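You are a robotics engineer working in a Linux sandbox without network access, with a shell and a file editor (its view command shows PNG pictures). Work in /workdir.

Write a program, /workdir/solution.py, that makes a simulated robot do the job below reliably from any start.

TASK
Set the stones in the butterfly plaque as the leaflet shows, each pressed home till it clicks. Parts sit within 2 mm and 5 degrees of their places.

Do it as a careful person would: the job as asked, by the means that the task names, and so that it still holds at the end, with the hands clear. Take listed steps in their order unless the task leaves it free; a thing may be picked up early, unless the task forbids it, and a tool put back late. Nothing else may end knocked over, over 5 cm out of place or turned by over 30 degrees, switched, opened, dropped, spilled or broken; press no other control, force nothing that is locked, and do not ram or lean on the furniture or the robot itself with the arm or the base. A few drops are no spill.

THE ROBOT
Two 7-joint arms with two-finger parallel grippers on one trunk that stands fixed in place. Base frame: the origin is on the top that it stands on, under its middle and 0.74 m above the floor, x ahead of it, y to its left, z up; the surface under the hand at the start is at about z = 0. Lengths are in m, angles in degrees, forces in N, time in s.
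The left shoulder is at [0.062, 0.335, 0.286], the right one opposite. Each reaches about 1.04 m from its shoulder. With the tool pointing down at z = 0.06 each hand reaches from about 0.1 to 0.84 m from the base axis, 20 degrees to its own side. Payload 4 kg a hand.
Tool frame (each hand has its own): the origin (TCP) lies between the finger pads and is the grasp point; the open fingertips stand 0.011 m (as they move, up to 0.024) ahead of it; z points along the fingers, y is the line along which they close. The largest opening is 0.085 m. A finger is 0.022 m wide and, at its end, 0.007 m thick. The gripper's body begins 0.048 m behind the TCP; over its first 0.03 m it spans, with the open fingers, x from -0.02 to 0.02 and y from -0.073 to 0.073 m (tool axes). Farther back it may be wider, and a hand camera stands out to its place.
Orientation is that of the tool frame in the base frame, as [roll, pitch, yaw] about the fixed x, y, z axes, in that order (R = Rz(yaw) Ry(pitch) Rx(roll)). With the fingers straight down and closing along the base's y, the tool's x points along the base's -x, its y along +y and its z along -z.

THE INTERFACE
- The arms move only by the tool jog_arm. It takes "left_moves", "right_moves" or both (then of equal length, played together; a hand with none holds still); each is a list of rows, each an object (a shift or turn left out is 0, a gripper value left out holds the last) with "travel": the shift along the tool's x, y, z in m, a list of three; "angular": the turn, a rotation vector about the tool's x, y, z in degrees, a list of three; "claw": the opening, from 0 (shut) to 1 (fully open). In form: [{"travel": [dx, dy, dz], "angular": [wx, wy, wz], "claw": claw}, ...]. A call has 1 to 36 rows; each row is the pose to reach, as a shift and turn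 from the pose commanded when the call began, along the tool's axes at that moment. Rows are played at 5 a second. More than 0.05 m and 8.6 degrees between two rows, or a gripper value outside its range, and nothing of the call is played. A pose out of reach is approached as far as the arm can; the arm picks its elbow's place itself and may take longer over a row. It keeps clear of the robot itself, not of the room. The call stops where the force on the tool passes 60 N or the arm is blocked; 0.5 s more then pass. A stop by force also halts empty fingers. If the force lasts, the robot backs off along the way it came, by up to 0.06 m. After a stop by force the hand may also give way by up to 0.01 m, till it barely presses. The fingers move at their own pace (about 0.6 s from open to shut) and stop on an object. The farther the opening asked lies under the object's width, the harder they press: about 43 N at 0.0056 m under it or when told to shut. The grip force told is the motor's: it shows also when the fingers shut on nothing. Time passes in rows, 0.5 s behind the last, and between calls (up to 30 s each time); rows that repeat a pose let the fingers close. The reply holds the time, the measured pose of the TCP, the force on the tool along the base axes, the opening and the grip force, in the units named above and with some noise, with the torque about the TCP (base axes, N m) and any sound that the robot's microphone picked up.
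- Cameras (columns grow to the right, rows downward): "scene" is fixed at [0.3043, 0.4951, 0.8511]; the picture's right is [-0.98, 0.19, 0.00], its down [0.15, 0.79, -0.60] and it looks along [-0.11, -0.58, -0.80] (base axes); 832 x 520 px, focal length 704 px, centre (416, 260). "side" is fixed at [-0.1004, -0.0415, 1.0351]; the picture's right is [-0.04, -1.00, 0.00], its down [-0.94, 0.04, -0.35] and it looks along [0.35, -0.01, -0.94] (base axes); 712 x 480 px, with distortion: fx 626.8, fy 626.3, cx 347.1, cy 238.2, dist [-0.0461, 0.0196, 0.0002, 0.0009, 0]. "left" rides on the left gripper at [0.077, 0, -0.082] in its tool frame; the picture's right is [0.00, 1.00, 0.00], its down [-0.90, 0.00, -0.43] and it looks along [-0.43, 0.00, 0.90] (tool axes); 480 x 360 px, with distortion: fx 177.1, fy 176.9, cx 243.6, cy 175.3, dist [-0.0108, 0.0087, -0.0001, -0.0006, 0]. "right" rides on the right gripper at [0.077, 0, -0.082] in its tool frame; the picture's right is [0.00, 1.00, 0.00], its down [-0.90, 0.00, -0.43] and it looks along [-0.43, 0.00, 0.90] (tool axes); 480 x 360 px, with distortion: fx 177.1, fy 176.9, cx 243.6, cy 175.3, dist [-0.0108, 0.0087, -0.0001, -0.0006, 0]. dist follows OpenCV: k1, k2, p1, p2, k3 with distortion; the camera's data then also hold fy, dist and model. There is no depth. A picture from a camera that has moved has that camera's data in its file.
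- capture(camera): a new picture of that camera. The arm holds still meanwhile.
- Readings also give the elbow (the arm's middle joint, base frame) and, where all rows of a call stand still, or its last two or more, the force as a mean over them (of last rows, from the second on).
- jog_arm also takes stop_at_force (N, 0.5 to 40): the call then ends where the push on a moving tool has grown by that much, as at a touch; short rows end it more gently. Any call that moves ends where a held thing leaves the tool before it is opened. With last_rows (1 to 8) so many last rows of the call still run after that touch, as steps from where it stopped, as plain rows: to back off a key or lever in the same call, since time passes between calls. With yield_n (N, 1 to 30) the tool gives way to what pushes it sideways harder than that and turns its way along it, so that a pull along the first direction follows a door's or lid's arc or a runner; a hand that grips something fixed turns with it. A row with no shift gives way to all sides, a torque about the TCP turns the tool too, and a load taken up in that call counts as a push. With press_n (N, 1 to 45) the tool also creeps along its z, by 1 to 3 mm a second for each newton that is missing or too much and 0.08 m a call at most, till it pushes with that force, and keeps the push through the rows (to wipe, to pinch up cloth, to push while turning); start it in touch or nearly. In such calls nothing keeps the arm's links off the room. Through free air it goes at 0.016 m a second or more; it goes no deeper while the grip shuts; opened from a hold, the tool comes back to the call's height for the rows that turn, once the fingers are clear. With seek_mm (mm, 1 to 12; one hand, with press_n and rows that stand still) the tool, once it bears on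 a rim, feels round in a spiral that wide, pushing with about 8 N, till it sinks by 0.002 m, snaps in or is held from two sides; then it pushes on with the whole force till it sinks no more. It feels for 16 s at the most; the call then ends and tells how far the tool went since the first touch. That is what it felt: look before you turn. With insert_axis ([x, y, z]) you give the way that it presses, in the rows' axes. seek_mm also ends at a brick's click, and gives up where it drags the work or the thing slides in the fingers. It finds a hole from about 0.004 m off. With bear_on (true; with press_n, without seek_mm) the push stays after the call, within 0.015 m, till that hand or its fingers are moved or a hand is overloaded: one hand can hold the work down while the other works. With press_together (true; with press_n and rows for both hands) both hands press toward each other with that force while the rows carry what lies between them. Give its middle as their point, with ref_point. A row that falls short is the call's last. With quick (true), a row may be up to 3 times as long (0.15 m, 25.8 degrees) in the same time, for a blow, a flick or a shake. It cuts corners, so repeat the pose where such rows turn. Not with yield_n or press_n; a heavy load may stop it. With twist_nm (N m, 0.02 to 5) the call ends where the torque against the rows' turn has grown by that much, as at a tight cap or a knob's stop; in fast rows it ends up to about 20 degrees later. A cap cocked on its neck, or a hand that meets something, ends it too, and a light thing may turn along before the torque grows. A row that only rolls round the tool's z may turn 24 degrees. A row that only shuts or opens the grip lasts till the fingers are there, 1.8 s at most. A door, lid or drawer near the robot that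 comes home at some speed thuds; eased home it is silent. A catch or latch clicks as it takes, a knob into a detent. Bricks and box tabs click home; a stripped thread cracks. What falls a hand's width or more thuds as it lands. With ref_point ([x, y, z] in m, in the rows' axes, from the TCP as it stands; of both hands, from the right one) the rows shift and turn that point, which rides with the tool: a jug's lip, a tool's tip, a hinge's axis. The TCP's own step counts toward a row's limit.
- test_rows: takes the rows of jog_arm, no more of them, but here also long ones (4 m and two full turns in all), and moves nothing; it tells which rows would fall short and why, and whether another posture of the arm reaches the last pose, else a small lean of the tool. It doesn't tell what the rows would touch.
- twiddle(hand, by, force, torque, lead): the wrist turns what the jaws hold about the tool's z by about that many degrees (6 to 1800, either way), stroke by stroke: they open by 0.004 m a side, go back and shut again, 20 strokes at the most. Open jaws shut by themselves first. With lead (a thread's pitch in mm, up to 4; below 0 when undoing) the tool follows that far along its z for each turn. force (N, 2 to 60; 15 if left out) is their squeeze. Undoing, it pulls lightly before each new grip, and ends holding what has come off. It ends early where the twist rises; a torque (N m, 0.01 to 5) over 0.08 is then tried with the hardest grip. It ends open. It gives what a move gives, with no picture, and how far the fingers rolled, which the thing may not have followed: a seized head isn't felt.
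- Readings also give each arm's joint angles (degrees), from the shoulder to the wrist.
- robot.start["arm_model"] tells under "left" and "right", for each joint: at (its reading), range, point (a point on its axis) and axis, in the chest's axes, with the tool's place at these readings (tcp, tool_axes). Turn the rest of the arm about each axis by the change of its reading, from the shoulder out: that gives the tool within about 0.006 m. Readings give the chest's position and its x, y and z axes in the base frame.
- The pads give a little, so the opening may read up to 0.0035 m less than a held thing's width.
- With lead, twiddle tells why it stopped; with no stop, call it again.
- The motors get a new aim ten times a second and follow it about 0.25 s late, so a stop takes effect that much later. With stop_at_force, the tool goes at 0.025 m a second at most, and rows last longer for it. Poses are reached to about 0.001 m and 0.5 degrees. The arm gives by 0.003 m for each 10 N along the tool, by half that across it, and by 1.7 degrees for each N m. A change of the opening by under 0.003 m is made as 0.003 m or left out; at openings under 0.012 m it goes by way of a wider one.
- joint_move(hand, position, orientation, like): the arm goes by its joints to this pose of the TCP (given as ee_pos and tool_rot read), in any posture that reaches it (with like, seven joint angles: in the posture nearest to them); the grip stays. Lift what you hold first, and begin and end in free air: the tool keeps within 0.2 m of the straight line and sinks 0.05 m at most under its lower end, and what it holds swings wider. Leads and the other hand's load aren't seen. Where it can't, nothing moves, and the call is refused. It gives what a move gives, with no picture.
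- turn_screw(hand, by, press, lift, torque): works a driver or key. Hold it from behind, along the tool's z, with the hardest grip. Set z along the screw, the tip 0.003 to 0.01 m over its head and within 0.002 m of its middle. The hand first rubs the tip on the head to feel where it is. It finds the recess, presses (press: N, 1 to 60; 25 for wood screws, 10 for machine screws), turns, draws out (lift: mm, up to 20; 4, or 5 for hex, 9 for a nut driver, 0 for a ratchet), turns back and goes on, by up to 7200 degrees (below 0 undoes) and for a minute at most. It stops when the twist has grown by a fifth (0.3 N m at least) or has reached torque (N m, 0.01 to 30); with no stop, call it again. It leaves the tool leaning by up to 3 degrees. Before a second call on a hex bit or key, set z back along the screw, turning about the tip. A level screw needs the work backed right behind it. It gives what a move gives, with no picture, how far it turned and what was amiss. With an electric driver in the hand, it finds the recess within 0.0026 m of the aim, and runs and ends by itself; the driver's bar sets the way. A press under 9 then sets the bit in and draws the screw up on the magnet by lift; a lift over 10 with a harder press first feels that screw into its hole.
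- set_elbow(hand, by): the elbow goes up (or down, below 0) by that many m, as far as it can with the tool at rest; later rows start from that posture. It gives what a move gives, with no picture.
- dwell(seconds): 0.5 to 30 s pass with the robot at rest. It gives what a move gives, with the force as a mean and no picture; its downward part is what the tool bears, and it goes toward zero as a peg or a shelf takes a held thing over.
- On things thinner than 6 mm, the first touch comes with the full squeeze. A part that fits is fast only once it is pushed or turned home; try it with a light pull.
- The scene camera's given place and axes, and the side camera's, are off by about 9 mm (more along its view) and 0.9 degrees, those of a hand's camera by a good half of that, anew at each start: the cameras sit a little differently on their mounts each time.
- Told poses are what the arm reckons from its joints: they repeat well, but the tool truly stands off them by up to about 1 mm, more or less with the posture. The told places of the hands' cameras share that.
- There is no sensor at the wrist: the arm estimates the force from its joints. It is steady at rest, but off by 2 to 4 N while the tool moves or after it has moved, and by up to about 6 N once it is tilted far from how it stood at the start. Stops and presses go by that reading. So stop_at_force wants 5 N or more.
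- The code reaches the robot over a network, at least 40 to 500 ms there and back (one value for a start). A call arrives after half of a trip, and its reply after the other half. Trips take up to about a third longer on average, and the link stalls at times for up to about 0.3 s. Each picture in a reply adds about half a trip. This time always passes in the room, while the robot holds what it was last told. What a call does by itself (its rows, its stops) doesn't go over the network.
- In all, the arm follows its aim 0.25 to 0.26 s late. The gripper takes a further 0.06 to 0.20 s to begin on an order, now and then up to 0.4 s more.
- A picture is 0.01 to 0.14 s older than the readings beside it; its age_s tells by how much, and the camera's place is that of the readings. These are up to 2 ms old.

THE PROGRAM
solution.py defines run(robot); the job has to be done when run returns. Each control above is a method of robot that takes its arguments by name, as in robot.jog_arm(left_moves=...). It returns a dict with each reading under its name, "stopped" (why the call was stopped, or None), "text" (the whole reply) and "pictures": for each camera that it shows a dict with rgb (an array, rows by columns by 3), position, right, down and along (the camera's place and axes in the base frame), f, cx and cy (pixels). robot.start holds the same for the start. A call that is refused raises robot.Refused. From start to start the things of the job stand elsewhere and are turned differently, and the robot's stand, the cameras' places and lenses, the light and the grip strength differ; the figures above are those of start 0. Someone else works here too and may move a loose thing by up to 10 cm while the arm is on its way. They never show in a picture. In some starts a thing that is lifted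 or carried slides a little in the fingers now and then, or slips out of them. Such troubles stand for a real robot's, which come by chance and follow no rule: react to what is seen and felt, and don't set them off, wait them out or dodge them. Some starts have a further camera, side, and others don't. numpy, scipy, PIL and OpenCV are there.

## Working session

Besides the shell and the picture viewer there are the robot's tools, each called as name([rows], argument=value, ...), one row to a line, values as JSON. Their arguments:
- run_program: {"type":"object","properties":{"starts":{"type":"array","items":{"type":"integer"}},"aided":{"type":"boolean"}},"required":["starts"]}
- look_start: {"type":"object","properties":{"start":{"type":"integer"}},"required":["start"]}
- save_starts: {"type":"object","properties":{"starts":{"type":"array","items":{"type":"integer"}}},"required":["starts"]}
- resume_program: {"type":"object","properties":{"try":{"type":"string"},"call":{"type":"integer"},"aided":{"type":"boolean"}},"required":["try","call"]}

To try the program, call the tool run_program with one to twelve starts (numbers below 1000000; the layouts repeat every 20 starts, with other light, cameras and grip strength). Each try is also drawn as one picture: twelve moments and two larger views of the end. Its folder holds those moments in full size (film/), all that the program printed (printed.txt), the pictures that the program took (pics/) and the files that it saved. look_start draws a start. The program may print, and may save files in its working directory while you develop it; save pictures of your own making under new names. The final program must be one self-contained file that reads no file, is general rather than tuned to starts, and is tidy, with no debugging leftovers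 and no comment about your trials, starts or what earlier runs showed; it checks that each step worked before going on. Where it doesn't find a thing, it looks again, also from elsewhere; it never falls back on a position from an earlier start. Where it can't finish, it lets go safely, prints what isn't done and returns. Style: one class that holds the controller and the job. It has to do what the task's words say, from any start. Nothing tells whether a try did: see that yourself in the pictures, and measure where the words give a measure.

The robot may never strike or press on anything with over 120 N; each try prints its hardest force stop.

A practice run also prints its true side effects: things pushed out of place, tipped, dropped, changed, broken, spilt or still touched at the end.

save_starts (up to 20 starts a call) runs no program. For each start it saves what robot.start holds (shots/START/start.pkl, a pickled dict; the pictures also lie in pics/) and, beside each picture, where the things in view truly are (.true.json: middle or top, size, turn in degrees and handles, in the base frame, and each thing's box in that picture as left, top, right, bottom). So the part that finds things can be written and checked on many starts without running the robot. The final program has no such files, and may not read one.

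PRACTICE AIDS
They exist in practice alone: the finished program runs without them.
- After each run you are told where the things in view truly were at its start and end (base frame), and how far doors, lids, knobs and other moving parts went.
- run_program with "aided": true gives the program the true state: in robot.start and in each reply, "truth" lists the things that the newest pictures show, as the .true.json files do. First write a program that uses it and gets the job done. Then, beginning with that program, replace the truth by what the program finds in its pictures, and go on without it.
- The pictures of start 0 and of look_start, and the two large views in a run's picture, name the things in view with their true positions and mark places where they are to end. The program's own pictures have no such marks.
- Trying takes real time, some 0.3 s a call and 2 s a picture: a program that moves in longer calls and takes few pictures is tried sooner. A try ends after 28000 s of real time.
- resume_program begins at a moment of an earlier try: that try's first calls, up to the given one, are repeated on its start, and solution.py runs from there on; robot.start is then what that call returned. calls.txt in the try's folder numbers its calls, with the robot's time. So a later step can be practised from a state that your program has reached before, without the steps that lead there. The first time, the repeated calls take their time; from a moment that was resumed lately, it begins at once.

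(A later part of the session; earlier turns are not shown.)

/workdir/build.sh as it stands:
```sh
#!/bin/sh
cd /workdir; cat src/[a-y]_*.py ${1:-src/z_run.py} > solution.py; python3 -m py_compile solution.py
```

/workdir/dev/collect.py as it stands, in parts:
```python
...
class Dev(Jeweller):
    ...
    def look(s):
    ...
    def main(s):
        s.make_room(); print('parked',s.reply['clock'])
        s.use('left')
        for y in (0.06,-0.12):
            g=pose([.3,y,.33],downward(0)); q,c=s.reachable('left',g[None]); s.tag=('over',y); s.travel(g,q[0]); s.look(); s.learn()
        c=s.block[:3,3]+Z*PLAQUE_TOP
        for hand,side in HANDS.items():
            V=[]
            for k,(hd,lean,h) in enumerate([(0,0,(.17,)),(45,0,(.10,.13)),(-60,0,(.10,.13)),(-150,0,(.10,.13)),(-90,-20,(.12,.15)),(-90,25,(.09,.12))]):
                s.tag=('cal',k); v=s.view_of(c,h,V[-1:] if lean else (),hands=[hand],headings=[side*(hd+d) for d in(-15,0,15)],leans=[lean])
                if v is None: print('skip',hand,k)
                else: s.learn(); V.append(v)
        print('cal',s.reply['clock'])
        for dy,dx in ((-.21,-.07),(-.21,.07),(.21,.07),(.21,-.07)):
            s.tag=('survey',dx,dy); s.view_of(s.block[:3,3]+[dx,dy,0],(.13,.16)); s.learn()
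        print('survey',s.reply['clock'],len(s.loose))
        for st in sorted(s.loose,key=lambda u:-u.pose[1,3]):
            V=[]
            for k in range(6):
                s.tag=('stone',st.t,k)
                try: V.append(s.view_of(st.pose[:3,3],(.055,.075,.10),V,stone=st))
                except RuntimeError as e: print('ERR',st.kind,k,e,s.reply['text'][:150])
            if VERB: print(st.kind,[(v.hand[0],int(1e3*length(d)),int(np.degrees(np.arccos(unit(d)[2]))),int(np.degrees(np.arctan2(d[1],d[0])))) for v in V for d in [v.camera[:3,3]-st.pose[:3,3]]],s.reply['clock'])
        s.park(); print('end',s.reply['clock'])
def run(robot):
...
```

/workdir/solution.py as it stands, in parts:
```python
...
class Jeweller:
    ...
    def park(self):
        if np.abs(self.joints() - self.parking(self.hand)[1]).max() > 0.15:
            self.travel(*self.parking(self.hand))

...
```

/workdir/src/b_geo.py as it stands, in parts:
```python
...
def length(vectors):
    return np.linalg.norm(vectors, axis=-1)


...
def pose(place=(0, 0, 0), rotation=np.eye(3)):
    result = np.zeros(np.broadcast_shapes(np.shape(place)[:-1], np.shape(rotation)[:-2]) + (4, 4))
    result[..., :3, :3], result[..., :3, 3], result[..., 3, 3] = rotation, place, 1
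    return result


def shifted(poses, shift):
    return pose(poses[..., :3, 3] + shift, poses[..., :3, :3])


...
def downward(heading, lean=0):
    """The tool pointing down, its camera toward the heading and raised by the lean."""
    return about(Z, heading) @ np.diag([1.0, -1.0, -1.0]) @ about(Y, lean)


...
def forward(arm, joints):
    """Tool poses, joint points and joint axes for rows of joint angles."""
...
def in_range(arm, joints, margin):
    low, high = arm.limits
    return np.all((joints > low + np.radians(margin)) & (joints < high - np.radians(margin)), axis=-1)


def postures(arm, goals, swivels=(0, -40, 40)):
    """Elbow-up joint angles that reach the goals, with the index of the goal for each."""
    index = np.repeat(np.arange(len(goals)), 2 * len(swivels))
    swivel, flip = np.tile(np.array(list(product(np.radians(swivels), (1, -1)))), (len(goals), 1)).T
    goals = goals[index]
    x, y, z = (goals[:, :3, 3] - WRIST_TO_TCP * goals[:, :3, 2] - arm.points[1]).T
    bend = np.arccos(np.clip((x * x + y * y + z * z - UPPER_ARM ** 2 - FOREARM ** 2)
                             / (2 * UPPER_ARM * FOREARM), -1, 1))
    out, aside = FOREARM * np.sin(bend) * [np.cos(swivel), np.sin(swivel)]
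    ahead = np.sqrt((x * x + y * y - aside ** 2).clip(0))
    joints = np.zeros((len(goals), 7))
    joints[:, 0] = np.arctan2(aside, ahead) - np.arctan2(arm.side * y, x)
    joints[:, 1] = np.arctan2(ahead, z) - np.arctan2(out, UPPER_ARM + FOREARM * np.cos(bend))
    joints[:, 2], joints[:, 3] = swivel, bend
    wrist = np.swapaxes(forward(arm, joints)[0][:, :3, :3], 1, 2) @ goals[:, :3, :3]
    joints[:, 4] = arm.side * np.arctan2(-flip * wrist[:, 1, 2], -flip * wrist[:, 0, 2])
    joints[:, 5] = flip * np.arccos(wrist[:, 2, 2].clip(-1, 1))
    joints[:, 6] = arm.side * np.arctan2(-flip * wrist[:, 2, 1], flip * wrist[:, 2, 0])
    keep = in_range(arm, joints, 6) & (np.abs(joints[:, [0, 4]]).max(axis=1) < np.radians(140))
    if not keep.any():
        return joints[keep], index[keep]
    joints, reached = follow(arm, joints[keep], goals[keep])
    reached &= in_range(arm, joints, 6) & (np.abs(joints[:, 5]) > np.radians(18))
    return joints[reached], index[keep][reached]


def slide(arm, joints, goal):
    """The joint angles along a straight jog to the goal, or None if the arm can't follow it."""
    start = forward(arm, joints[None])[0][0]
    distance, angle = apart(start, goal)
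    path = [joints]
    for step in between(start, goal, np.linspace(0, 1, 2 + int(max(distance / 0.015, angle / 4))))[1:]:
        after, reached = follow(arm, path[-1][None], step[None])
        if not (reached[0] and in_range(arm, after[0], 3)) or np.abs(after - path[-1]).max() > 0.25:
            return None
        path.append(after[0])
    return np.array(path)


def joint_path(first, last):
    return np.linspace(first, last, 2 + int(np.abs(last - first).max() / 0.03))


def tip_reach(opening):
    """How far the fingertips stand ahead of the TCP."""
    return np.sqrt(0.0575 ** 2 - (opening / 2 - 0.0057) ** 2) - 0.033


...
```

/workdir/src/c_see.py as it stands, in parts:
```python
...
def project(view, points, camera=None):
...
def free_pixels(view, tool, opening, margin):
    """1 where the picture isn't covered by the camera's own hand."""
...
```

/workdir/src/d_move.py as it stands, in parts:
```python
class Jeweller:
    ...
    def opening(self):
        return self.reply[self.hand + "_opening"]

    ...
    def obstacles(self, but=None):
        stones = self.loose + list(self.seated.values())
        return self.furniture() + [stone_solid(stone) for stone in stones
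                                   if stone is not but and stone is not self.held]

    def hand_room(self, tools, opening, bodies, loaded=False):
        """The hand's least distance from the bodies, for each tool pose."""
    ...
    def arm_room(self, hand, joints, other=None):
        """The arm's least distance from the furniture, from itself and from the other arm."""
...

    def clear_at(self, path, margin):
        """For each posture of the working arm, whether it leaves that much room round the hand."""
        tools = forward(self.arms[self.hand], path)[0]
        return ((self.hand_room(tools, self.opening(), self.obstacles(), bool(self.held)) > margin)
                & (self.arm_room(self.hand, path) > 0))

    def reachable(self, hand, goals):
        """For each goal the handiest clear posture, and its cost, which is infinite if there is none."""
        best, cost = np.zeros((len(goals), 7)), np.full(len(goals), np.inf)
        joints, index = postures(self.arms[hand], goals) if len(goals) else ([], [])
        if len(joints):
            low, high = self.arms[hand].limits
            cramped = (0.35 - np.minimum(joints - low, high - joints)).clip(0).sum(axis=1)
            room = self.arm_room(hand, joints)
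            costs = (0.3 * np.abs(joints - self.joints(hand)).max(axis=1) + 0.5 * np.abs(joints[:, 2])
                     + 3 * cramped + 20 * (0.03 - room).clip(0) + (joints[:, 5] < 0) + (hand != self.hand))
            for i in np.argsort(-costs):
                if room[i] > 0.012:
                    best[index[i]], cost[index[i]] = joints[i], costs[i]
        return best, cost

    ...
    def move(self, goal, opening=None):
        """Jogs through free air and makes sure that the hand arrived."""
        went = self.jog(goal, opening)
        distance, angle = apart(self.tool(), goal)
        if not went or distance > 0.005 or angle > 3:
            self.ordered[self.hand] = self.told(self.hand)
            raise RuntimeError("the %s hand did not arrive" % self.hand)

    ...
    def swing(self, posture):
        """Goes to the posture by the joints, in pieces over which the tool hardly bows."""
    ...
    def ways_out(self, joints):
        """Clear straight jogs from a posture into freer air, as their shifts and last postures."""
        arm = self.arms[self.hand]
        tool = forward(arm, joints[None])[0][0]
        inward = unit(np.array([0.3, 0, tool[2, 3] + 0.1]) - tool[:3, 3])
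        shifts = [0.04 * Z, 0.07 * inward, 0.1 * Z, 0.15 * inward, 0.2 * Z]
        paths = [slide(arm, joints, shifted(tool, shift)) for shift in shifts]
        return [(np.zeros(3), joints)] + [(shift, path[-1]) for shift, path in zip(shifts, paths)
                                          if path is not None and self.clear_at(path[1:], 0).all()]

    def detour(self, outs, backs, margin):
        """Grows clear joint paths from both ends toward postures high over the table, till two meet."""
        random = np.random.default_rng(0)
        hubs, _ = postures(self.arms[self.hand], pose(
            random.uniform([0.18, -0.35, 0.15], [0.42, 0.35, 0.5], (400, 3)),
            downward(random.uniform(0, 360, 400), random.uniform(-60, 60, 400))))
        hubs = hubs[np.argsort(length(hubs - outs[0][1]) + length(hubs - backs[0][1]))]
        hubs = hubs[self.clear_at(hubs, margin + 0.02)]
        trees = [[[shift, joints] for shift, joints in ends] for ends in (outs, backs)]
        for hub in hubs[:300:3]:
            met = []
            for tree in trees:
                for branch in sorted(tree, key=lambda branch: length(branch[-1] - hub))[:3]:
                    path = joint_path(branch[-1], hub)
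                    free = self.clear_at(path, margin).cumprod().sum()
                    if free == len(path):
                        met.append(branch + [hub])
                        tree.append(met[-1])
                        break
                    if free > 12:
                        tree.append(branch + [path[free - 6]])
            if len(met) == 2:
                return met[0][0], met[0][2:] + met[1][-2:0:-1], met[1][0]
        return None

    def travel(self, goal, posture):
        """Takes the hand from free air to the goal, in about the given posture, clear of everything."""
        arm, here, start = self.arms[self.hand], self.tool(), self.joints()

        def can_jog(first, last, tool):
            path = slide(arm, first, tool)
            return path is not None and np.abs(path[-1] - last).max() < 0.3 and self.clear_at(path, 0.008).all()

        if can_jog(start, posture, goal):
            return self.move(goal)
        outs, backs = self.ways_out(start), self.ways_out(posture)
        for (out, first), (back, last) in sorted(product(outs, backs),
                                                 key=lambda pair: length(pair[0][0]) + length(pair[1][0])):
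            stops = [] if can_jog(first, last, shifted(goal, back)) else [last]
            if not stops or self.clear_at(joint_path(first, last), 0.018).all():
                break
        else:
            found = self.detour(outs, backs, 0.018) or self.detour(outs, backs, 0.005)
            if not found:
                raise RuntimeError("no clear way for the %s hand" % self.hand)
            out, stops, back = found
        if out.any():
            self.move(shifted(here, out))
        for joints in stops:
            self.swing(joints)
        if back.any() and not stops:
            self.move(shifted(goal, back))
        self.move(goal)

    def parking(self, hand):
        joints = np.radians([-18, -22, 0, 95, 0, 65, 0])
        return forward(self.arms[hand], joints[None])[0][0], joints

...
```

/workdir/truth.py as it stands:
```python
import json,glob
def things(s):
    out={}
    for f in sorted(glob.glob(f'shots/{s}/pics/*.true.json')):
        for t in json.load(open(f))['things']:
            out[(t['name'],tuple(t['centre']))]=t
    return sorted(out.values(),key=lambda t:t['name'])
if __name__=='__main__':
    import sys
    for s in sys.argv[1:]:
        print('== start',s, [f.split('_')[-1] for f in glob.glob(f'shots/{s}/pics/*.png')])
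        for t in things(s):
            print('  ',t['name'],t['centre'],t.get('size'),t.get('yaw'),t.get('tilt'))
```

```bash
cd /workdir && python3 - <<'E'
s=open('src/d_move.py').read()
a=s.index("    def clear_at(self, path, margin):"); b=s.index("    def reachable(")
s=s[:a]+'''    def room_at(self, path):
        """The room round the working hand and its arm, for each posture."""
        tools = forward(self.arms[self.hand], path)[0]
        return np.minimum(self.hand_room(tools, self.opening(), self.obstacles(), bool(self.held)),
                          self.arm_room(self.hand, path) + 0.018)

    def is_clear(self, path, margin):
        """Whether the path keeps the margin, except where it leaves or enters a tight place."""
        if path is None:
            return False
        room = self.room_at(path)
        return np.all(roomy(room, margin) | roomy(room[::-1], margin)[::-1])

'''+s[b:]
s=s.replace("if path is not None and self.clear_at(path[1:], 0).all()]","if path is not None and roomy(self.room_at(path), 0.008).all()]")
s=s.replace("def detour(self, outs, backs, margin):","def detour(self, outs, backs):")
s=s.replace("hubs = hubs[self.clear_at(hubs, margin + 0.02)]","hubs = hubs[self.room_at(hubs) > 0.035]")
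s=s.replace("free = self.clear_at(path, margin).cumprod().sum()","free = roomy(self.room_at(path), 0.018).cumprod().sum()")
s=s.replace('''met[1][0]
        return None''','''met[1][0]
        raise RuntimeError("no clear way for the %s hand" % self.hand)''')
a=s.index("    def travel(self, goal, posture):"); b=s.index("    def parking(self, hand):")
s=s[:a]+'''    def travel(self, goal, posture):
        """Takes the hand from free air to the goal, in about the given posture, clear of everything."""
        arm, here, start = self.arms[self.hand], self.tool(), self.joints()

        def can_jog(first, *tools):
            for tool in tools:
                path = slide(arm, first, tool)
                if not self.is_clear(path, 0.008):
                    return False
                first = path[-1]
            return np.abs(first - posture).max() < 0.3 and is_handy(arm, first)

        if can_jog(start, goal):
            return self.move(goal)
        outs, backs = self.ways_out(start), self.ways_out(posture)
        for (out, first), (back, last) in sorted(product(outs, backs),
                                                 key=lambda pair: length(pair[0][0]) + length(pair[1][0])):
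            stops = [] if can_jog(first, shifted(goal, back), goal) else [last]
            if not stops or self.is_clear(joint_path(first, last), 0.018):
                break
        else:
            out, stops, back = self.detour(outs, backs)
        if out.any():
            self.move(shifted(here, out))
        for joints in stops:
            self.swing(joints)
        if back.any() and not stops:
            self.move(shifted(goal, back))
        self.move(goal)

'''+s[b:]
open('src/d_move.py','w').write(s)
s=open('src/b_geo.py').read()
s=s.replace('''    reached &= in_range(arm, joints, 6) & (np.abs(joints[:, 5]) > np.radians(18))
''','''    reached &= is_handy(arm, joints)
''')
s=s.replace('''def postures(arm, goals''','''def is_handy(arm, joints):
    """Whether the arm can move every way from there: off its limits and with a bent wrist."""
    return in_range(arm, joints, 6) & (np.abs(joints[..., 5]) > np.radians(18))


def postures(arm, goals''')
s=s.replace('''def tip_reach(opening):''','''def roomy(room, margin):
    """Where a path keeps the margin or, having begun with less, doesn't lose what it has."""
    return room >= np.minimum(margin, np.maximum.accumulate(room) - 0.002)


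def tip_reach(opening):''')
open('src/b_geo.py','w').write(s)
E
./build.sh dev/collect.py && (timeout 500 python3 dev/fake.py 0 11 12 13 14 15 2>&1 | grep -v "^parked\|^cal\|^surv" | head -30 > /tmp/o1 & timeout 500 python3 dev/fake.py 7 17 19 9 10 2>&1 | grep -v "^parked\|^cal\|^surv" | head -30 >/tmp/o2; wait; paste /tmp/o1 /tmp/o2)
```

```text
== 0	== 7
end 456.6	SHORT
152 calls 28.9 s	ERR pink 2 the right hand did not arrive 
== 11	end 385.8
end 375.4	134 calls 29.0 s
133 calls 29.6 s	== 17
== 12	end 358.0
end 358.9	124 calls 27.4 s
128 calls 28.2 s	== 19
== 13	end 344.0
SHORT	119 calls 29.4 s
ERR pink 3 the left hand did not arrive 	== 9
end 352.3	end 348.2
125 calls 30.7 s	123 calls 30.9 s
== 14	== 10
end 381.9	end 350.3
129 calls 30.5 s	123 calls 28.0 s
== 15	
end 387.6	
134 calls 27.9 s	
```

```bash
cd /workdir && python3 - <<'E'
s=open('src/b_geo.py').read()
s=s.replace('''        if not (reached[0] and in_range(arm, after[0], 3)) or np.abs(after - path[-1]).max() > 0.25:
''','''        smooth = np.abs(after - path[-1]).max() < 0.2 and abs(after[0, 5]) > np.radians(12)
        if not (reached[0] and smooth and in_range(arm, after[0], 3)):
''')
open('src/b_geo.py','w').write(s)
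s=open('dev/collect.py').read()
s=s.replace("        s.park(); print('end'","        s.tag=('leaflet',); g=pose([s.block[0,3]+.02,s.leaflet[1,3],.2],downward(180,-15)); q,c=s.reachable(s.hand,g[None])\n        if np.isfinite(c[0]): s.travel(g,q[0]); s.look()\n        s.park(); print('end'")
open('dev/collect.py','w').write(s)
E
./build.sh dev/collect.py && timeout 500 python3 dev/fake.py 7 13 2>&1 | head -20
```

```text
== 7
parked 24.7
cal 98.9
survey 108.9 11
SHORT
ERR pink 2 the right hand did not arrive 
end 403.8
137 calls 27.8 s
== 13
parked 24.5
cal 90.6
survey 100.6 11
SHORT
ERR pink 3 the left hand did not arrive 
end 364.2
126 calls 25.6 s
```

run_program(starts=[20,21,22,23,24,25,26,27,28,29], aided=true)

```text
start 20: the program ran to its end; ended at 497 s after 236 calls; force stops 0; side effects: none; picture: runs/009_start20/film.png
truly, at the start (base frame, m): black round stone middle [0.329, 0.079, 0.008], turned -124.0 degrees; orange oval stone middle [0.188, 0.202, 0.008], turned -78.0 degrees; orange oval stone middle [0.309, -0.256, 0.013], turned 107.0 degrees; teal round stone middle [0.252, 0.161, 0.018], turned 25.0 degrees; pink round stone middle [0.168, 0.082, 0.018], turned 179.0 degrees; purple square stone middle [0.238, 0.113, 0.018], turned -167.0 degrees; white round stone middle [0.114, 0.184, 0.008], turned -69.0 degrees; teal round stone middle [0.167, -0.294, 0.018], turned -57.0 degrees; pink round stone middle [0.241, -0.198, 0.008], turned 1.0 degrees; purple square stone middle [0.155, -0.349, 0.009], turned 150.0 degrees; white round stone middle [0.131, -0.219, 0.008], turned 174.0 degrees; butterfly plaque leaflet middle [0.494, 0.024, 0.133], turned -86.0 degrees; stone board middle [0.22, -0.275, 0.005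], turned -90.0 degrees; butterfly plaque middle [0.231, -0.07, 0.027], turned -90.0 degrees; setting block middle [0.23, -0.07, 0.015], turned -90.0 degrees; headscarf middle [0.388, -0.568, 0.026], its own corners [[0.467, -0.513, 0.005], [0.434, -0.589, 0.012], [0.344, -0.708, 0.003], [0.31, -0.52, 0.001]], 26% lying open
truly, at the end (base frame, m): black round stone middle [0.329, 0.079, 0.008], turned -124.0 degrees; orange oval stone middle [0.188, 0.202, 0.008], turned -78.0 degrees; orange oval stone middle [0.309, -0.256, 0.013], turned 107.0 degrees; teal round stone middle [0.252, 0.161, 0.018], turned 25.0 degrees; pink round stone middle [0.168, 0.082, 0.018], turned 179.0 degrees; purple square stone middle [0.238, 0.113, 0.018], turned -167.0 degrees; white round stone middle [0.114, 0.184, 0.008], turned -69.0 degrees; teal round stone middle [0.167, -0.294, 0.018], turned -57.0 degrees; pink round stone middle [0.241, -0.198, 0.008], turned 1.0 degrees; purple square stone middle [0.155, -0.349, 0.009], turned 150.0 degrees; white round stone middle [0.131, -0.219, 0.008], turned 174.0 degrees
parked 22.4
cal 107.7
survey 125.9 11
end 496.9

start 21: the program ran to its end; ended at 465 s after 214 calls; force stops 0; side effects: none; picture: runs/009_start21/film.png
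truly, at the start (base frame, m): black round stone middle [0.371, 0.007, 0.008], turned -178.0 degrees; orange oval stone middle [0.244, 0.032, 0.018], turned 66.0 degrees; orange oval stone middle [0.442, -0.35, 0.009], turned -153.0 degrees; teal round stone middle [0.407, 0.148, 0.013], turned -127.0 degrees; pink round stone middle [0.313, 0.139, 0.018], turned -64.0 degrees; purple square stone middle [0.365, 0.062, 0.018], turned -127.0 degrees; white round stone middle [0.329, 0.084, 0.018], turned 39.0 degrees; teal round stone middle [0.346, -0.273, 0.018], turned 77.0 degrees; pink round stone middle [0.302, -0.349, 0.018], turned -14.0 degrees; purple square stone middle [0.241, -0.268, 0.018], turned 48.0 degrees; white round stone middle [0.24, -0.391, 0.008], turned 85.0 degrees; butterfly plaque leaflet middle [0.591, -0.15, 0.133], turned -92.0 degrees; headscarf middle [0.488, -0.618, 0.026], its own corners [[0.567, -0.563, 0.005], [0.534, -0.639, 0.012], [0.444, -0.758, 0.003], [0.41, -0.57, 0.001]], 26% lying open; butterfly plaque middle [0.331, -0.12, 0.027], turned -90.0 degrees; setting block middle [0.33, -0.12, 0.015], turned -90.0 degrees; stone board middle [0.32, 0.085, 0.005], turned -90.0 degrees
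truly, at the end (base frame, m): black round stone middle [0.371, 0.007, 0.008], turned -178.0 degrees; orange oval stone middle [0.244, 0.032, 0.018], turned 66.0 degrees; orange oval stone middle [0.442, -0.35, 0.009], turned -153.0 degrees; teal round stone middle [0.407, 0.148, 0.013], turned -127.0 degrees; pink round stone middle [0.313, 0.139, 0.018], turned -64.0 degrees; purple square stone middle [0.365, 0.062, 0.018], turned -127.0 degrees; white round stone middle [0.329, 0.084, 0.018], turned 39.0 degrees; teal round stone middle [0.346, -0.273, 0.018], turned 77.0 degrees; pink round stone middle [0.302, -0.349, 0.018], turned -14.0 degrees; purple square stone middle [0.241, -0.268, 0.018], turned 48.0 degrees; white round stone middle [0.24, -0.391, 0.008], turned 85.0 degrees
parked 22.5
cal 91.0
survey 106.2 11
end 464.8

start 22: the program ran to its end; ended at 425 s after 211 calls; force stops 0; side effects: none; picture: runs/009_start22/film.png
truly, at the start (base frame, m): black round stone middle [0.427, 0.086, 0.008], turned 144.0 degrees; orange oval stone middle [0.4, 0.215, 0.008], turned -101.0 degrees; orange oval stone middle [0.368, -0.33, 0.018], turned -147.0 degrees; teal round stone middle [0.268, 0.169, 0.018], turned -180.0 degrees; pink round stone middle [0.262, 0.095, 0.018], turned 74.0 degrees; purple square stone middle [0.363, 0.111, 0.018], turned 25.0 degrees; white round stone middle [0.423, 0.137, 0.008], turned -152.0 degrees; teal round stone middle [0.409, -0.247, 0.013], turned 99.0 degrees; pink round stone middle [0.303, -0.208, 0.008], turned 131.0 degrees; purple square stone middle [0.345, -0.259, 0.018], turned 83.0 degrees; white round stone middle [0.213, -0.258, 0.008], turned 108.0 degrees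; headscarf middle [0.488, -0.568, 0.026], its own corners [[0.567, -0.513, 0.005], [0.534, -0.589, 0.012], [0.444, -0.707, 0.003], [0.41, -0.52, 0.001]], 26% lying open; butterfly plaque leaflet middle [0.587, -0.055, 0.133], turned -86.0 degrees; stone board middle [0.32, -0.275, 0.005], turned -90.0 degrees; butterfly plaque middle [0.331, -0.07, 0.027], turned -90.0 degrees; stone board middle [0.32, 0.128, 0.005], turned -92.0 degrees
truly, at the end (base frame, m): black round stone middle [0.427, 0.086, 0.008], turned 144.0 degrees; orange oval stone middle [0.4, 0.215, 0.008], turned -101.0 degrees; orange oval stone middle [0.368, -0.33, 0.018], turned -147.0 degrees; teal round stone middle [0.268, 0.169, 0.018], turned -180.0 degrees; pink round stone middle [0.262, 0.095, 0.018], turned 74.0 degrees; purple square stone middle [0.363, 0.111, 0.018], turned 25.0 degrees; white round stone middle [0.423, 0.137, 0.008], turned -152.0 degrees; teal round stone middle [0.409, -0.247, 0.013], turned 99.0 degrees; pink round stone middle [0.303, -0.208, 0.008], turned 131.0 degrees; purple square stone middle [0.345, -0.259, 0.018], turned 83.0 degrees; white round stone middle [0.213, -0.258, 0.008], turned 108.0 degrees
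parked 23.6
cal 95.2
survey 113.2 11
end 424.9

start 23: the program ran to its end; ended at 445 s after 229 calls; force stops 0; side effects: none; picture: runs/009_start23/film.png
truly, at the start (base frame, m): black round stone middle [0.262, 0.215, 0.018], turned 61.0 degrees; orange oval stone middle [0.132, 0.301, 0.008], turned -60.0 degrees; orange oval stone middle [0.288, -0.267, 0.008], turned 101.0 degrees; teal round stone middle [0.312, 0.187, 0.013], turned -58.0 degrees; pink round stone middle [0.131, 0.247, 0.008], turned 149.0 degrees; purple square stone middle [0.231, 0.249, 0.018], turned 74.0 degrees; white round stone middle [0.229, 0.287, 0.018], turned -172.0 degrees; teal round stone middle [0.221, -0.182, 0.018], turned -91.0 degrees; pink round stone middle [0.31, -0.192, 0.008], turned -41.0 degrees; purple square stone middle [0.125, -0.228, 0.008], turned -61.0 degrees; white round stone middle [0.196, -0.109, 0.008], turned -24.0 degrees; butterfly plaque leaflet middle [0.482, 0.088, 0.133], turned -98.0 degrees; butterfly plaque middle [0.231, 0.03, 0.027], turned -90.0 degrees; stone board middle [0.22, -0.175, 0.005], turned -90.0 degrees; setting block middle [0.23, 0.03, 0.015], turned -90.0 degrees; stone board middle [0.22, 0.235, 0.005], turned -90.0 degrees
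truly, at the end (base frame, m): black round stone middle [0.262, 0.215, 0.018], turned 61.0 degrees; orange oval stone middle [0.132, 0.301, 0.008], turned -60.0 degrees; orange oval stone middle [0.288, -0.267, 0.008], turned 101.0 degrees; teal round stone middle [0.312, 0.187, 0.013], turned -58.0 degrees; pink round stone middle [0.131, 0.247, 0.008], turned 149.0 degrees; purple square stone middle [0.231, 0.249, 0.018], turned 74.0 degrees; white round stone middle [0.229, 0.287, 0.018], turned -172.0 degrees; teal round stone middle [0.221, -0.182, 0.018], turned -91.0 degrees; pink round stone middle [0.31, -0.192, 0.008], turned -41.0 degrees; white round stone middle [0.196, -0.109, 0.008], turned -24.0 degrees
parked 23.7
cal 106.6
survey 119.7 11
end 444.6

start 24: the program ran to its end; ended at 369 s after 208 calls; force stops 0; side effects: none; picture: runs/009_start24/film.png
truly, at the start (base frame, m): black round stone middle [0.349, 0.158, 0.008], turned 162.0 degrees; orange oval stone middle [0.369, 0.271, 0.018], turned 70.0 degrees; orange oval stone middle [0.206, -0.146, 0.008], turned -28.0 degrees; teal round stone middle [0.32, 0.261, 0.018], turned -90.0 degrees; pink round stone middle [0.299, 0.193, 0.018], turned -126.0 degrees; purple square stone middle [0.417, 0.219, 0.009], turned -52.0 degrees; white round stone middle [0.26, 0.158, 0.008], turned 98.0 degrees; teal round stone middle [0.309, -0.241, 0.013], turned 106.0 degrees; pink round stone middle [0.321, -0.101, 0.008], turned -7.0 degrees; purple square stone middle [0.396, -0.185, 0.018], turned -54.0 degrees; white round stone middle [0.25, -0.12, 0.018], turned 97.0 degrees; butterfly plaque leaflet middle [0.597, -0.012, 0.133], turned -87.0 degrees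; stone board middle [0.32, 0.235, 0.005], turned -90.0 degrees; butterfly plaque middle [0.331, 0.03, 0.027], turned -90.0 degrees; stone board middle [0.32, -0.175, 0.005], turned -90.0 degrees; setting block middle [0.33, 0.03, 0.015], turned -90.0 degrees
truly, at the end (base frame, m): black round stone middle [0.349, 0.158, 0.008], turned 162.0 degrees; orange oval stone middle [0.369, 0.271, 0.018], turned 70.0 degrees; orange oval stone middle [0.206, -0.146, 0.008], turned -28.0 degrees; teal round stone middle [0.32, 0.261, 0.018], turned -90.0 degrees; pink round stone middle [0.299, 0.193, 0.018], turned -126.0 degrees; purple square stone middle [0.417, 0.219, 0.009], turned -52.0 degrees; white round stone middle [0.26, 0.158, 0.008], turned 98.0 degrees; teal round stone middle [0.309, -0.241, 0.013], turned 106.0 degrees; pink round stone middle [0.321, -0.101, 0.008], turned -7.0 degrees; purple square stone middle [0.396, -0.185, 0.018], turned -54.0 degrees; white round stone middle [0.25, -0.12, 0.018], turned 97.0 degrees
parked 22.1
cal 90.0
survey 103.3 11
end 368.5

start 25: the program ran to its end; ended at 379 s after 217 calls; force stops 0; side effects: none; picture: runs/009_start25/film.png
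truly, at the start (base frame, m): black round stone middle [0.346, 0.13, 0.018], turned -108.0 degrees; orange oval stone middle [0.334, 0.097, 0.018], turned -91.0 degrees; orange oval stone middle [0.21, -0.207, 0.009], turned 0.0 degrees; teal round stone middle [0.229, 0.191, 0.018], turned 62.0 degrees; pink round stone middle [0.261, 0.1, 0.018], turned 74.0 degrees; purple square stone middle [0.314, 0.142, 0.018], turned -88.0 degrees; white round stone middle [0.354, 0.194, 0.008], turned 23.0 degrees; teal round stone middle [0.19, -0.33, 0.018], turned 120.0 degrees; pink round stone middle [0.284, -0.222, 0.018], turned -137.0 degrees; purple square stone middle [0.244, -0.292, 0.018], turned -80.0 degrees; white round stone middle [0.355, -0.316, 0.008], turned -48.0 degrees; butterfly plaque leaflet middle [0.539, 0.056, 0.133], turned -93.0 degrees; stone board middle [0.276, 0.136, 0.005], turned -98.0 degrees; stone board middle [0.263, -0.279, 0.005], turned -86.0 degrees; butterfly plaque middle [0.281, -0.07, 0.027], turned -90.0 degrees; setting block middle [0.28, -0.07, 0.015], turned -90.0 degrees
truly, at the end (base frame, m): black round stone middle [0.346, 0.13, 0.018], turned -108.0 degrees; orange oval stone middle [0.334, 0.097, 0.018], turned -91.0 degrees; orange oval stone middle [0.21, -0.207, 0.009], turned 0.0 degrees; teal round stone middle [0.229, 0.191, 0.018], turned 62.0 degrees; pink round stone middle [0.255, 0.17, 0.018], turned 69.0 degrees; purple square stone middle [0.314, 0.142, 0.018], turned -88.0 degrees; white round stone middle [0.354, 0.194, 0.008], turned 23.0 degrees; teal round stone middle [0.19, -0.33, 0.018], turned 120.0 degrees; pink round stone middle [0.284, -0.222, 0.018], turned -137.0 degrees; purple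 square stone middle [0.244, -0.292, 0.018], turned -80.0 degrees; white round stone middle [0.355, -0.316, 0.008], turned -48.0 degrees
parked 21.6
cal 86.4
survey 101.3 11
end 379.3

start 26: the program ran to its end; ended at 401 s after 222 calls; force stops 0; side effects: none; picture: runs/009_start26/film.png
truly, at the start (base frame, m): black round stone middle [0.321, 0.222, 0.018], turned 141.0 degrees; orange oval stone middle [0.443, 0.223, 0.009], turned 74.0 degrees; orange oval stone middle [0.259, -0.155, 0.018], turned 92.0 degrees; teal round stone middle [0.409, 0.177, 0.013], turned -87.0 degrees; pink round stone middle [0.192, 0.198, 0.008], turned -90.0 degrees; purple square stone middle [0.287, 0.247, 0.018], turned -11.0 degrees; white round stone middle [0.226, 0.274, 0.008], turned -92.0 degrees; teal round stone middle [0.365, -0.216, 0.018], turned -87.0 degrees; pink round stone middle [0.284, -0.197, 0.018], turned 3.0 degrees; purple square stone middle [0.291, -0.118, 0.018], turned -66.0 degrees; white round stone middle [0.23, -0.247, 0.008], turned 166.0 degrees; butterfly plaque leaflet middle [0.577, -0.029, 0.133], turned -81.0 degrees; stone board middle [0.307, -0.165, 0.005], turned -85.0 degrees; butterfly plaque middle [0.331, 0.03, 0.027], turned -90.0 degrees; setting block middle [0.33, 0.03, 0.015], turned -90.0 degrees; stone board middle [0.32, 0.235, 0.005], turned -90.0 degrees
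truly, at the end (base frame, m): black round stone middle [0.321, 0.222, 0.018], turned 141.0 degrees; orange oval stone middle [0.443, 0.223, 0.009], turned 74.0 degrees; orange oval stone middle [0.259, -0.155, 0.018], turned 92.0 degrees; teal round stone middle [0.409, 0.177, 0.013], turned -87.0 degrees; pink round stone middle [0.192, 0.198, 0.008], turned -90.0 degrees; purple square stone middle [0.287, 0.247, 0.018], turned -11.0 degrees; white round stone middle [0.226, 0.274, 0.008], turned -92.0 degrees; teal round stone middle [0.365, -0.216, 0.018], turned -87.0 degrees; pink round stone middle [0.284, -0.197, 0.018], turned 3.0 degrees; purple square stone middle [0.291, -0.118, 0.018], turned -66.0 degrees; white round stone middle [0.23, -0.247, 0.008], turned 166.0 degrees
parked 22.7
cal 101.4
survey 115.9 11
ERR pink 4 the right hand did not arrive clock: 236.6
left_ee_pos: [0.394, 0.4363, 0.5372]
left_tool_rot: [179.9, -42.0, 17.9]
left_ft_force: [0.4, 0.7, 1.4]
left_moment: [-0.05, 0.04, 0.02]

end 401.0

start 27: the program ran to its end; ended at 378 s after 213 calls; force stops 0; side effects: none; picture: runs/009_start27/film.png
truly, at the start (base frame, m): black round stone middle [0.272, 0.214, 0.008], turned -174.0 degrees; orange oval stone middle [0.259, 0.087, 0.018], turned 4.0 degrees; orange oval stone middle [0.229, -0.262, 0.011], turned -9.0 degrees; teal round stone middle [0.279, 0.16, 0.018], turned -105.0 degrees; pink round stone middle [0.211, 0.172, 0.008], turned -137.0 degrees; purple square stone middle [0.395, 0.11, 0.018], turned 75.0 degrees; white round stone middle [0.353, 0.098, 0.018], turned -164.0 degrees; teal round stone middle [0.409, -0.278, 0.013], turned 100.0 degrees; pink round stone middle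 [0.433, -0.191, 0.008], turned 132.0 degrees; purple square stone middle [0.215, -0.314, 0.009], turned 0.0 degrees; white round stone middle [0.321, -0.289, 0.018], turned 37.0 degrees; stone board middle [0.32, -0.275, 0.005], turned -90.0 degrees; butterfly plaque leaflet middle [0.578, 0.041, 0.133], turned -97.0 degrees; stone board middle [0.319, 0.143, 0.005], turned -82.0 degrees; butterfly plaque middle [0.331, -0.07, 0.027], turned -90.0 degrees; headscarf middle [0.488, -0.568, 0.026], its own corners [[0.567, -0.513, 0.005], [0.534, -0.589, 0.012], [0.444, -0.707, 0.003], [0.41, -0.52, 0.001]], 26% lying open
truly, at the end (base frame, m): black round stone middle [0.272, 0.214, 0.008], turned -174.0 degrees; orange oval stone middle [0.259, 0.087, 0.018], turned 4.0 degrees; orange oval stone middle [0.229, -0.262, 0.011], turned -9.0 degrees; teal round stone middle [0.279, 0.16, 0.018], turned -105.0 degrees; pink round stone middle [0.211, 0.172, 0.008], turned -137.0 degrees; purple square stone middle [0.395, 0.11, 0.018], turned 75.0 degrees; white round stone middle [0.353, 0.098, 0.018], turned -164.0 degrees; teal round stone middle [0.409, -0.278, 0.013], turned 100.0 degrees; pink round stone middle [0.433, -0.191, 0.008], turned 132.0 degrees; purple square stone middle [0.215, -0.314, 0.009], turned 0.0 degrees; white round stone middle [0.321, -0.289, 0.018], turned 37.0 degrees
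parked 22.8
cal 94.6
survey 105.0 11
end 378.4

start 28: the program ran to its end; ended at 468 s after 231 calls; force stops 0; side effects: none; picture: runs/009_start28/film.png
truly, at the start (base frame, m): black round stone middle [0.228, 0.25, 0.018], turned 132.0 degrees; orange oval stone middle [0.301, 0.219, 0.009], turned 61.0 degrees; orange oval stone middle [0.312, -0.235, 0.009], turned 91.0 degrees; teal round stone middle [0.281, 0.26, 0.018], turned 166.0 degrees; pink round stone middle [0.188, 0.235, 0.018], turned -129.0 degrees; purple square stone middle [0.114, 0.283, 0.008], turned 21.0 degrees; white round stone middle [0.225, 0.192, 0.018], turned -84.0 degrees; teal round stone middle [0.126, -0.206, 0.013], turned -118.0 degrees; pink round stone middle [0.208, -0.212, 0.018], turned 42.0 degrees; purple square stone middle [0.123, -0.113, 0.009], turned -34.0 degrees; white round stone middle [0.194, -0.11, 0.008], turned -178.0 degrees; butterfly plaque leaflet middle [0.48, -0.015, 0.133], turned -82.0 degrees; stone board middle [0.217, -0.18, 0.005], turned -89.0 degrees; butterfly plaque middle [0.231, 0.03, 0.027], turned -90.0 degrees; setting block middle [0.23, 0.03, 0.015], turned -90.0 degrees; stone board middle [0.209, 0.239, 0.005], turned -101.0 degrees
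truly, at the end (base frame, m): black round stone middle [0.228, 0.25, 0.018], turned 132.0 degrees; orange oval stone middle [0.301, 0.219, 0.009], turned 61.0 degrees; orange oval stone middle [0.312, -0.235, 0.009], turned 91.0 degrees; teal round stone middle [0.281, 0.26, 0.018], turned 166.0 degrees; pink round stone middle [0.188, 0.235, 0.018], turned -129.0 degrees; purple square stone middle [0.114, 0.283, 0.008], turned 21.0 degrees; white round stone middle [0.225, 0.192, 0.018], turned -84.0 degrees; teal round stone middle [0.126, -0.206, 0.013], turned -118.0 degrees; pink round stone middle [0.208, -0.212, 0.018], turned 42.0 degrees; purple square stone middle [0.123, -0.113, 0.009], turned -34.0 degrees; white round stone middle [0.194, -0.11, 0.008], turned -178.0 degrees
parked 22.6
cal 101.0
survey 118.2 11
end 468.1

start 29: the program ran to its end; ended at 381 s after 208 calls; force stops 0; side effects: none; picture: runs/009_start29/film.png
truly, at the start (base frame, m): black round stone middle [0.293, 0.107, 0.008], turned -147.0 degrees; orange oval stone middle [0.351, 0.137, 0.018], turned 144.0 degrees; orange oval stone middle [0.363, -0.144, 0.008], turned -100.0 degrees; teal round stone middle [0.231, 0.226, 0.013], turned 35.0 degrees; pink round stone middle [0.408, 0.219, 0.008], turned -33.0 degrees; purple square stone middle [0.346, 0.207, 0.018], turned -76.0 degrees; white round stone middle [0.318, 0.252, 0.008], turned 29.0 degrees; teal round stone middle [0.264, -0.321, 0.008], turned 164.0 degrees; pink round stone middle [0.39, -0.269, 0.018], turned 150.0 degrees; purple square stone middle [0.31, -0.193, 0.018], turned 130.0 degrees; white round stone middle [0.41, -0.24, 0.008], turned 83.0 degrees;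 butterfly plaque leaflet middle [0.582, -0.125, 0.133], turned -86.0 degrees; stone board middle [0.317, -0.225, 0.005], turned -94.0 degrees; butterfly plaque middle [0.331, -0.02, 0.027], turned -90.0 degrees; setting block middle [0.33, -0.02, 0.015], turned -90.0 degrees; stone board middle [0.32, 0.185, 0.005], turned -90.0 degrees
truly, at the end (base frame, m): black round stone middle [0.293, 0.107, 0.008], turned -147.0 degrees; orange oval stone middle [0.351, 0.137, 0.018], turned 144.0 degrees; orange oval stone middle [0.363, -0.144, 0.008], turned -100.0 degrees; teal round stone middle [0.231, 0.226, 0.013], turned 35.0 degrees; pink round stone middle [0.408, 0.219, 0.008], turned -33.0 degrees; purple square stone middle [0.346, 0.207, 0.018], turned -76.0 degrees; white round stone middle [0.318, 0.252, 0.008], turned 29.0 degrees; teal round stone middle [0.264, -0.321, 0.008], turned 164.0 degrees; pink round stone middle [0.39, -0.269, 0.018], turned 150.0 degrees; purple square stone middle [0.31, -0.193, 0.018], turned 130.0 degrees; white round stone middle [0.41, -0.24, 0.008], turned 83.0 degrees
parked 22.1
cal 95.3
survey 112.0 11
end 381.0
```

```bash
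cd /workdir && cat > dev/data.py <<'E'
import sys,pickle,glob; sys.path.insert(0,'/workdir')
import numpy as np, cv2
exec(''.join(open(f).read() for f in sorted(glob.glob('/workdir/src/[a-y]_*.py'))))
np.set_printoptions(suppress=True,linewidth=170,precision=2)
def load(run):
    L=pickle.load(open(glob.glob(f'/workdir/runs/*_start{run}/log.pkl')[-1] if isinstance(run,int) else f'/workdir/runs/{run}/log.pkl','rb'))
    for e in L:
        if 'view' not in e: continue
        v=Record(**e['view']); v.rgb=cv2.imdecode(np.frombuffer(v.rgb,np.uint8),1); v.tool=e['tool']; v.opening=e['opening']; v.free=free_pixels(v,v.tool,v.opening,16); v.tag=e['tag']; v.truth=e['truth']; e['v']=v
    return [e['v'] for e in L if 'v' in e]
def mont(ims,cols,out='/tmp/m.png'):
    h=max(i.shape[0] for i in ims);w=max(i.shape[1] for i in ims)
    M=np.zeros((h*((len(ims)+cols-1)//cols),w*cols,3),np.uint8)
    for k,i in enumerate(ims): M[k//cols*h:k//cols*h+i.shape[0],k%cols*w:k%cols*w+i.shape[1]]=i if i.ndim==3 else i[...,None]
    cv2.imwrite(out,M[...,::-1])
def crop(v,p,r=36,size=128):
    u=project(v,np.array(p,float)); A=np.array([[size/2/r,0,size/2-u[0]*size/2/r],[0,size/2/r,size/2-u[1]*size/2/r]])
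    return cv2.warpAffine(v.rgb,A,(size,size),flags=cv2.INTER_CUBIC),A
E
cat > /tmp/a.py <<'E'
exec(open('/workdir/dev/data.py').read())
ims=[]
for r in range(20,30):
    V=load(r); ims.append(V[0].rgb[:300])
    if r<22: ims.append((V[1].rgb*(.5+.5*V[1].free[...,None])).astype(np.uint8)[:300])
mont(ims,3)
E
python3 /tmp/a.py
```

```text
(no output)
```

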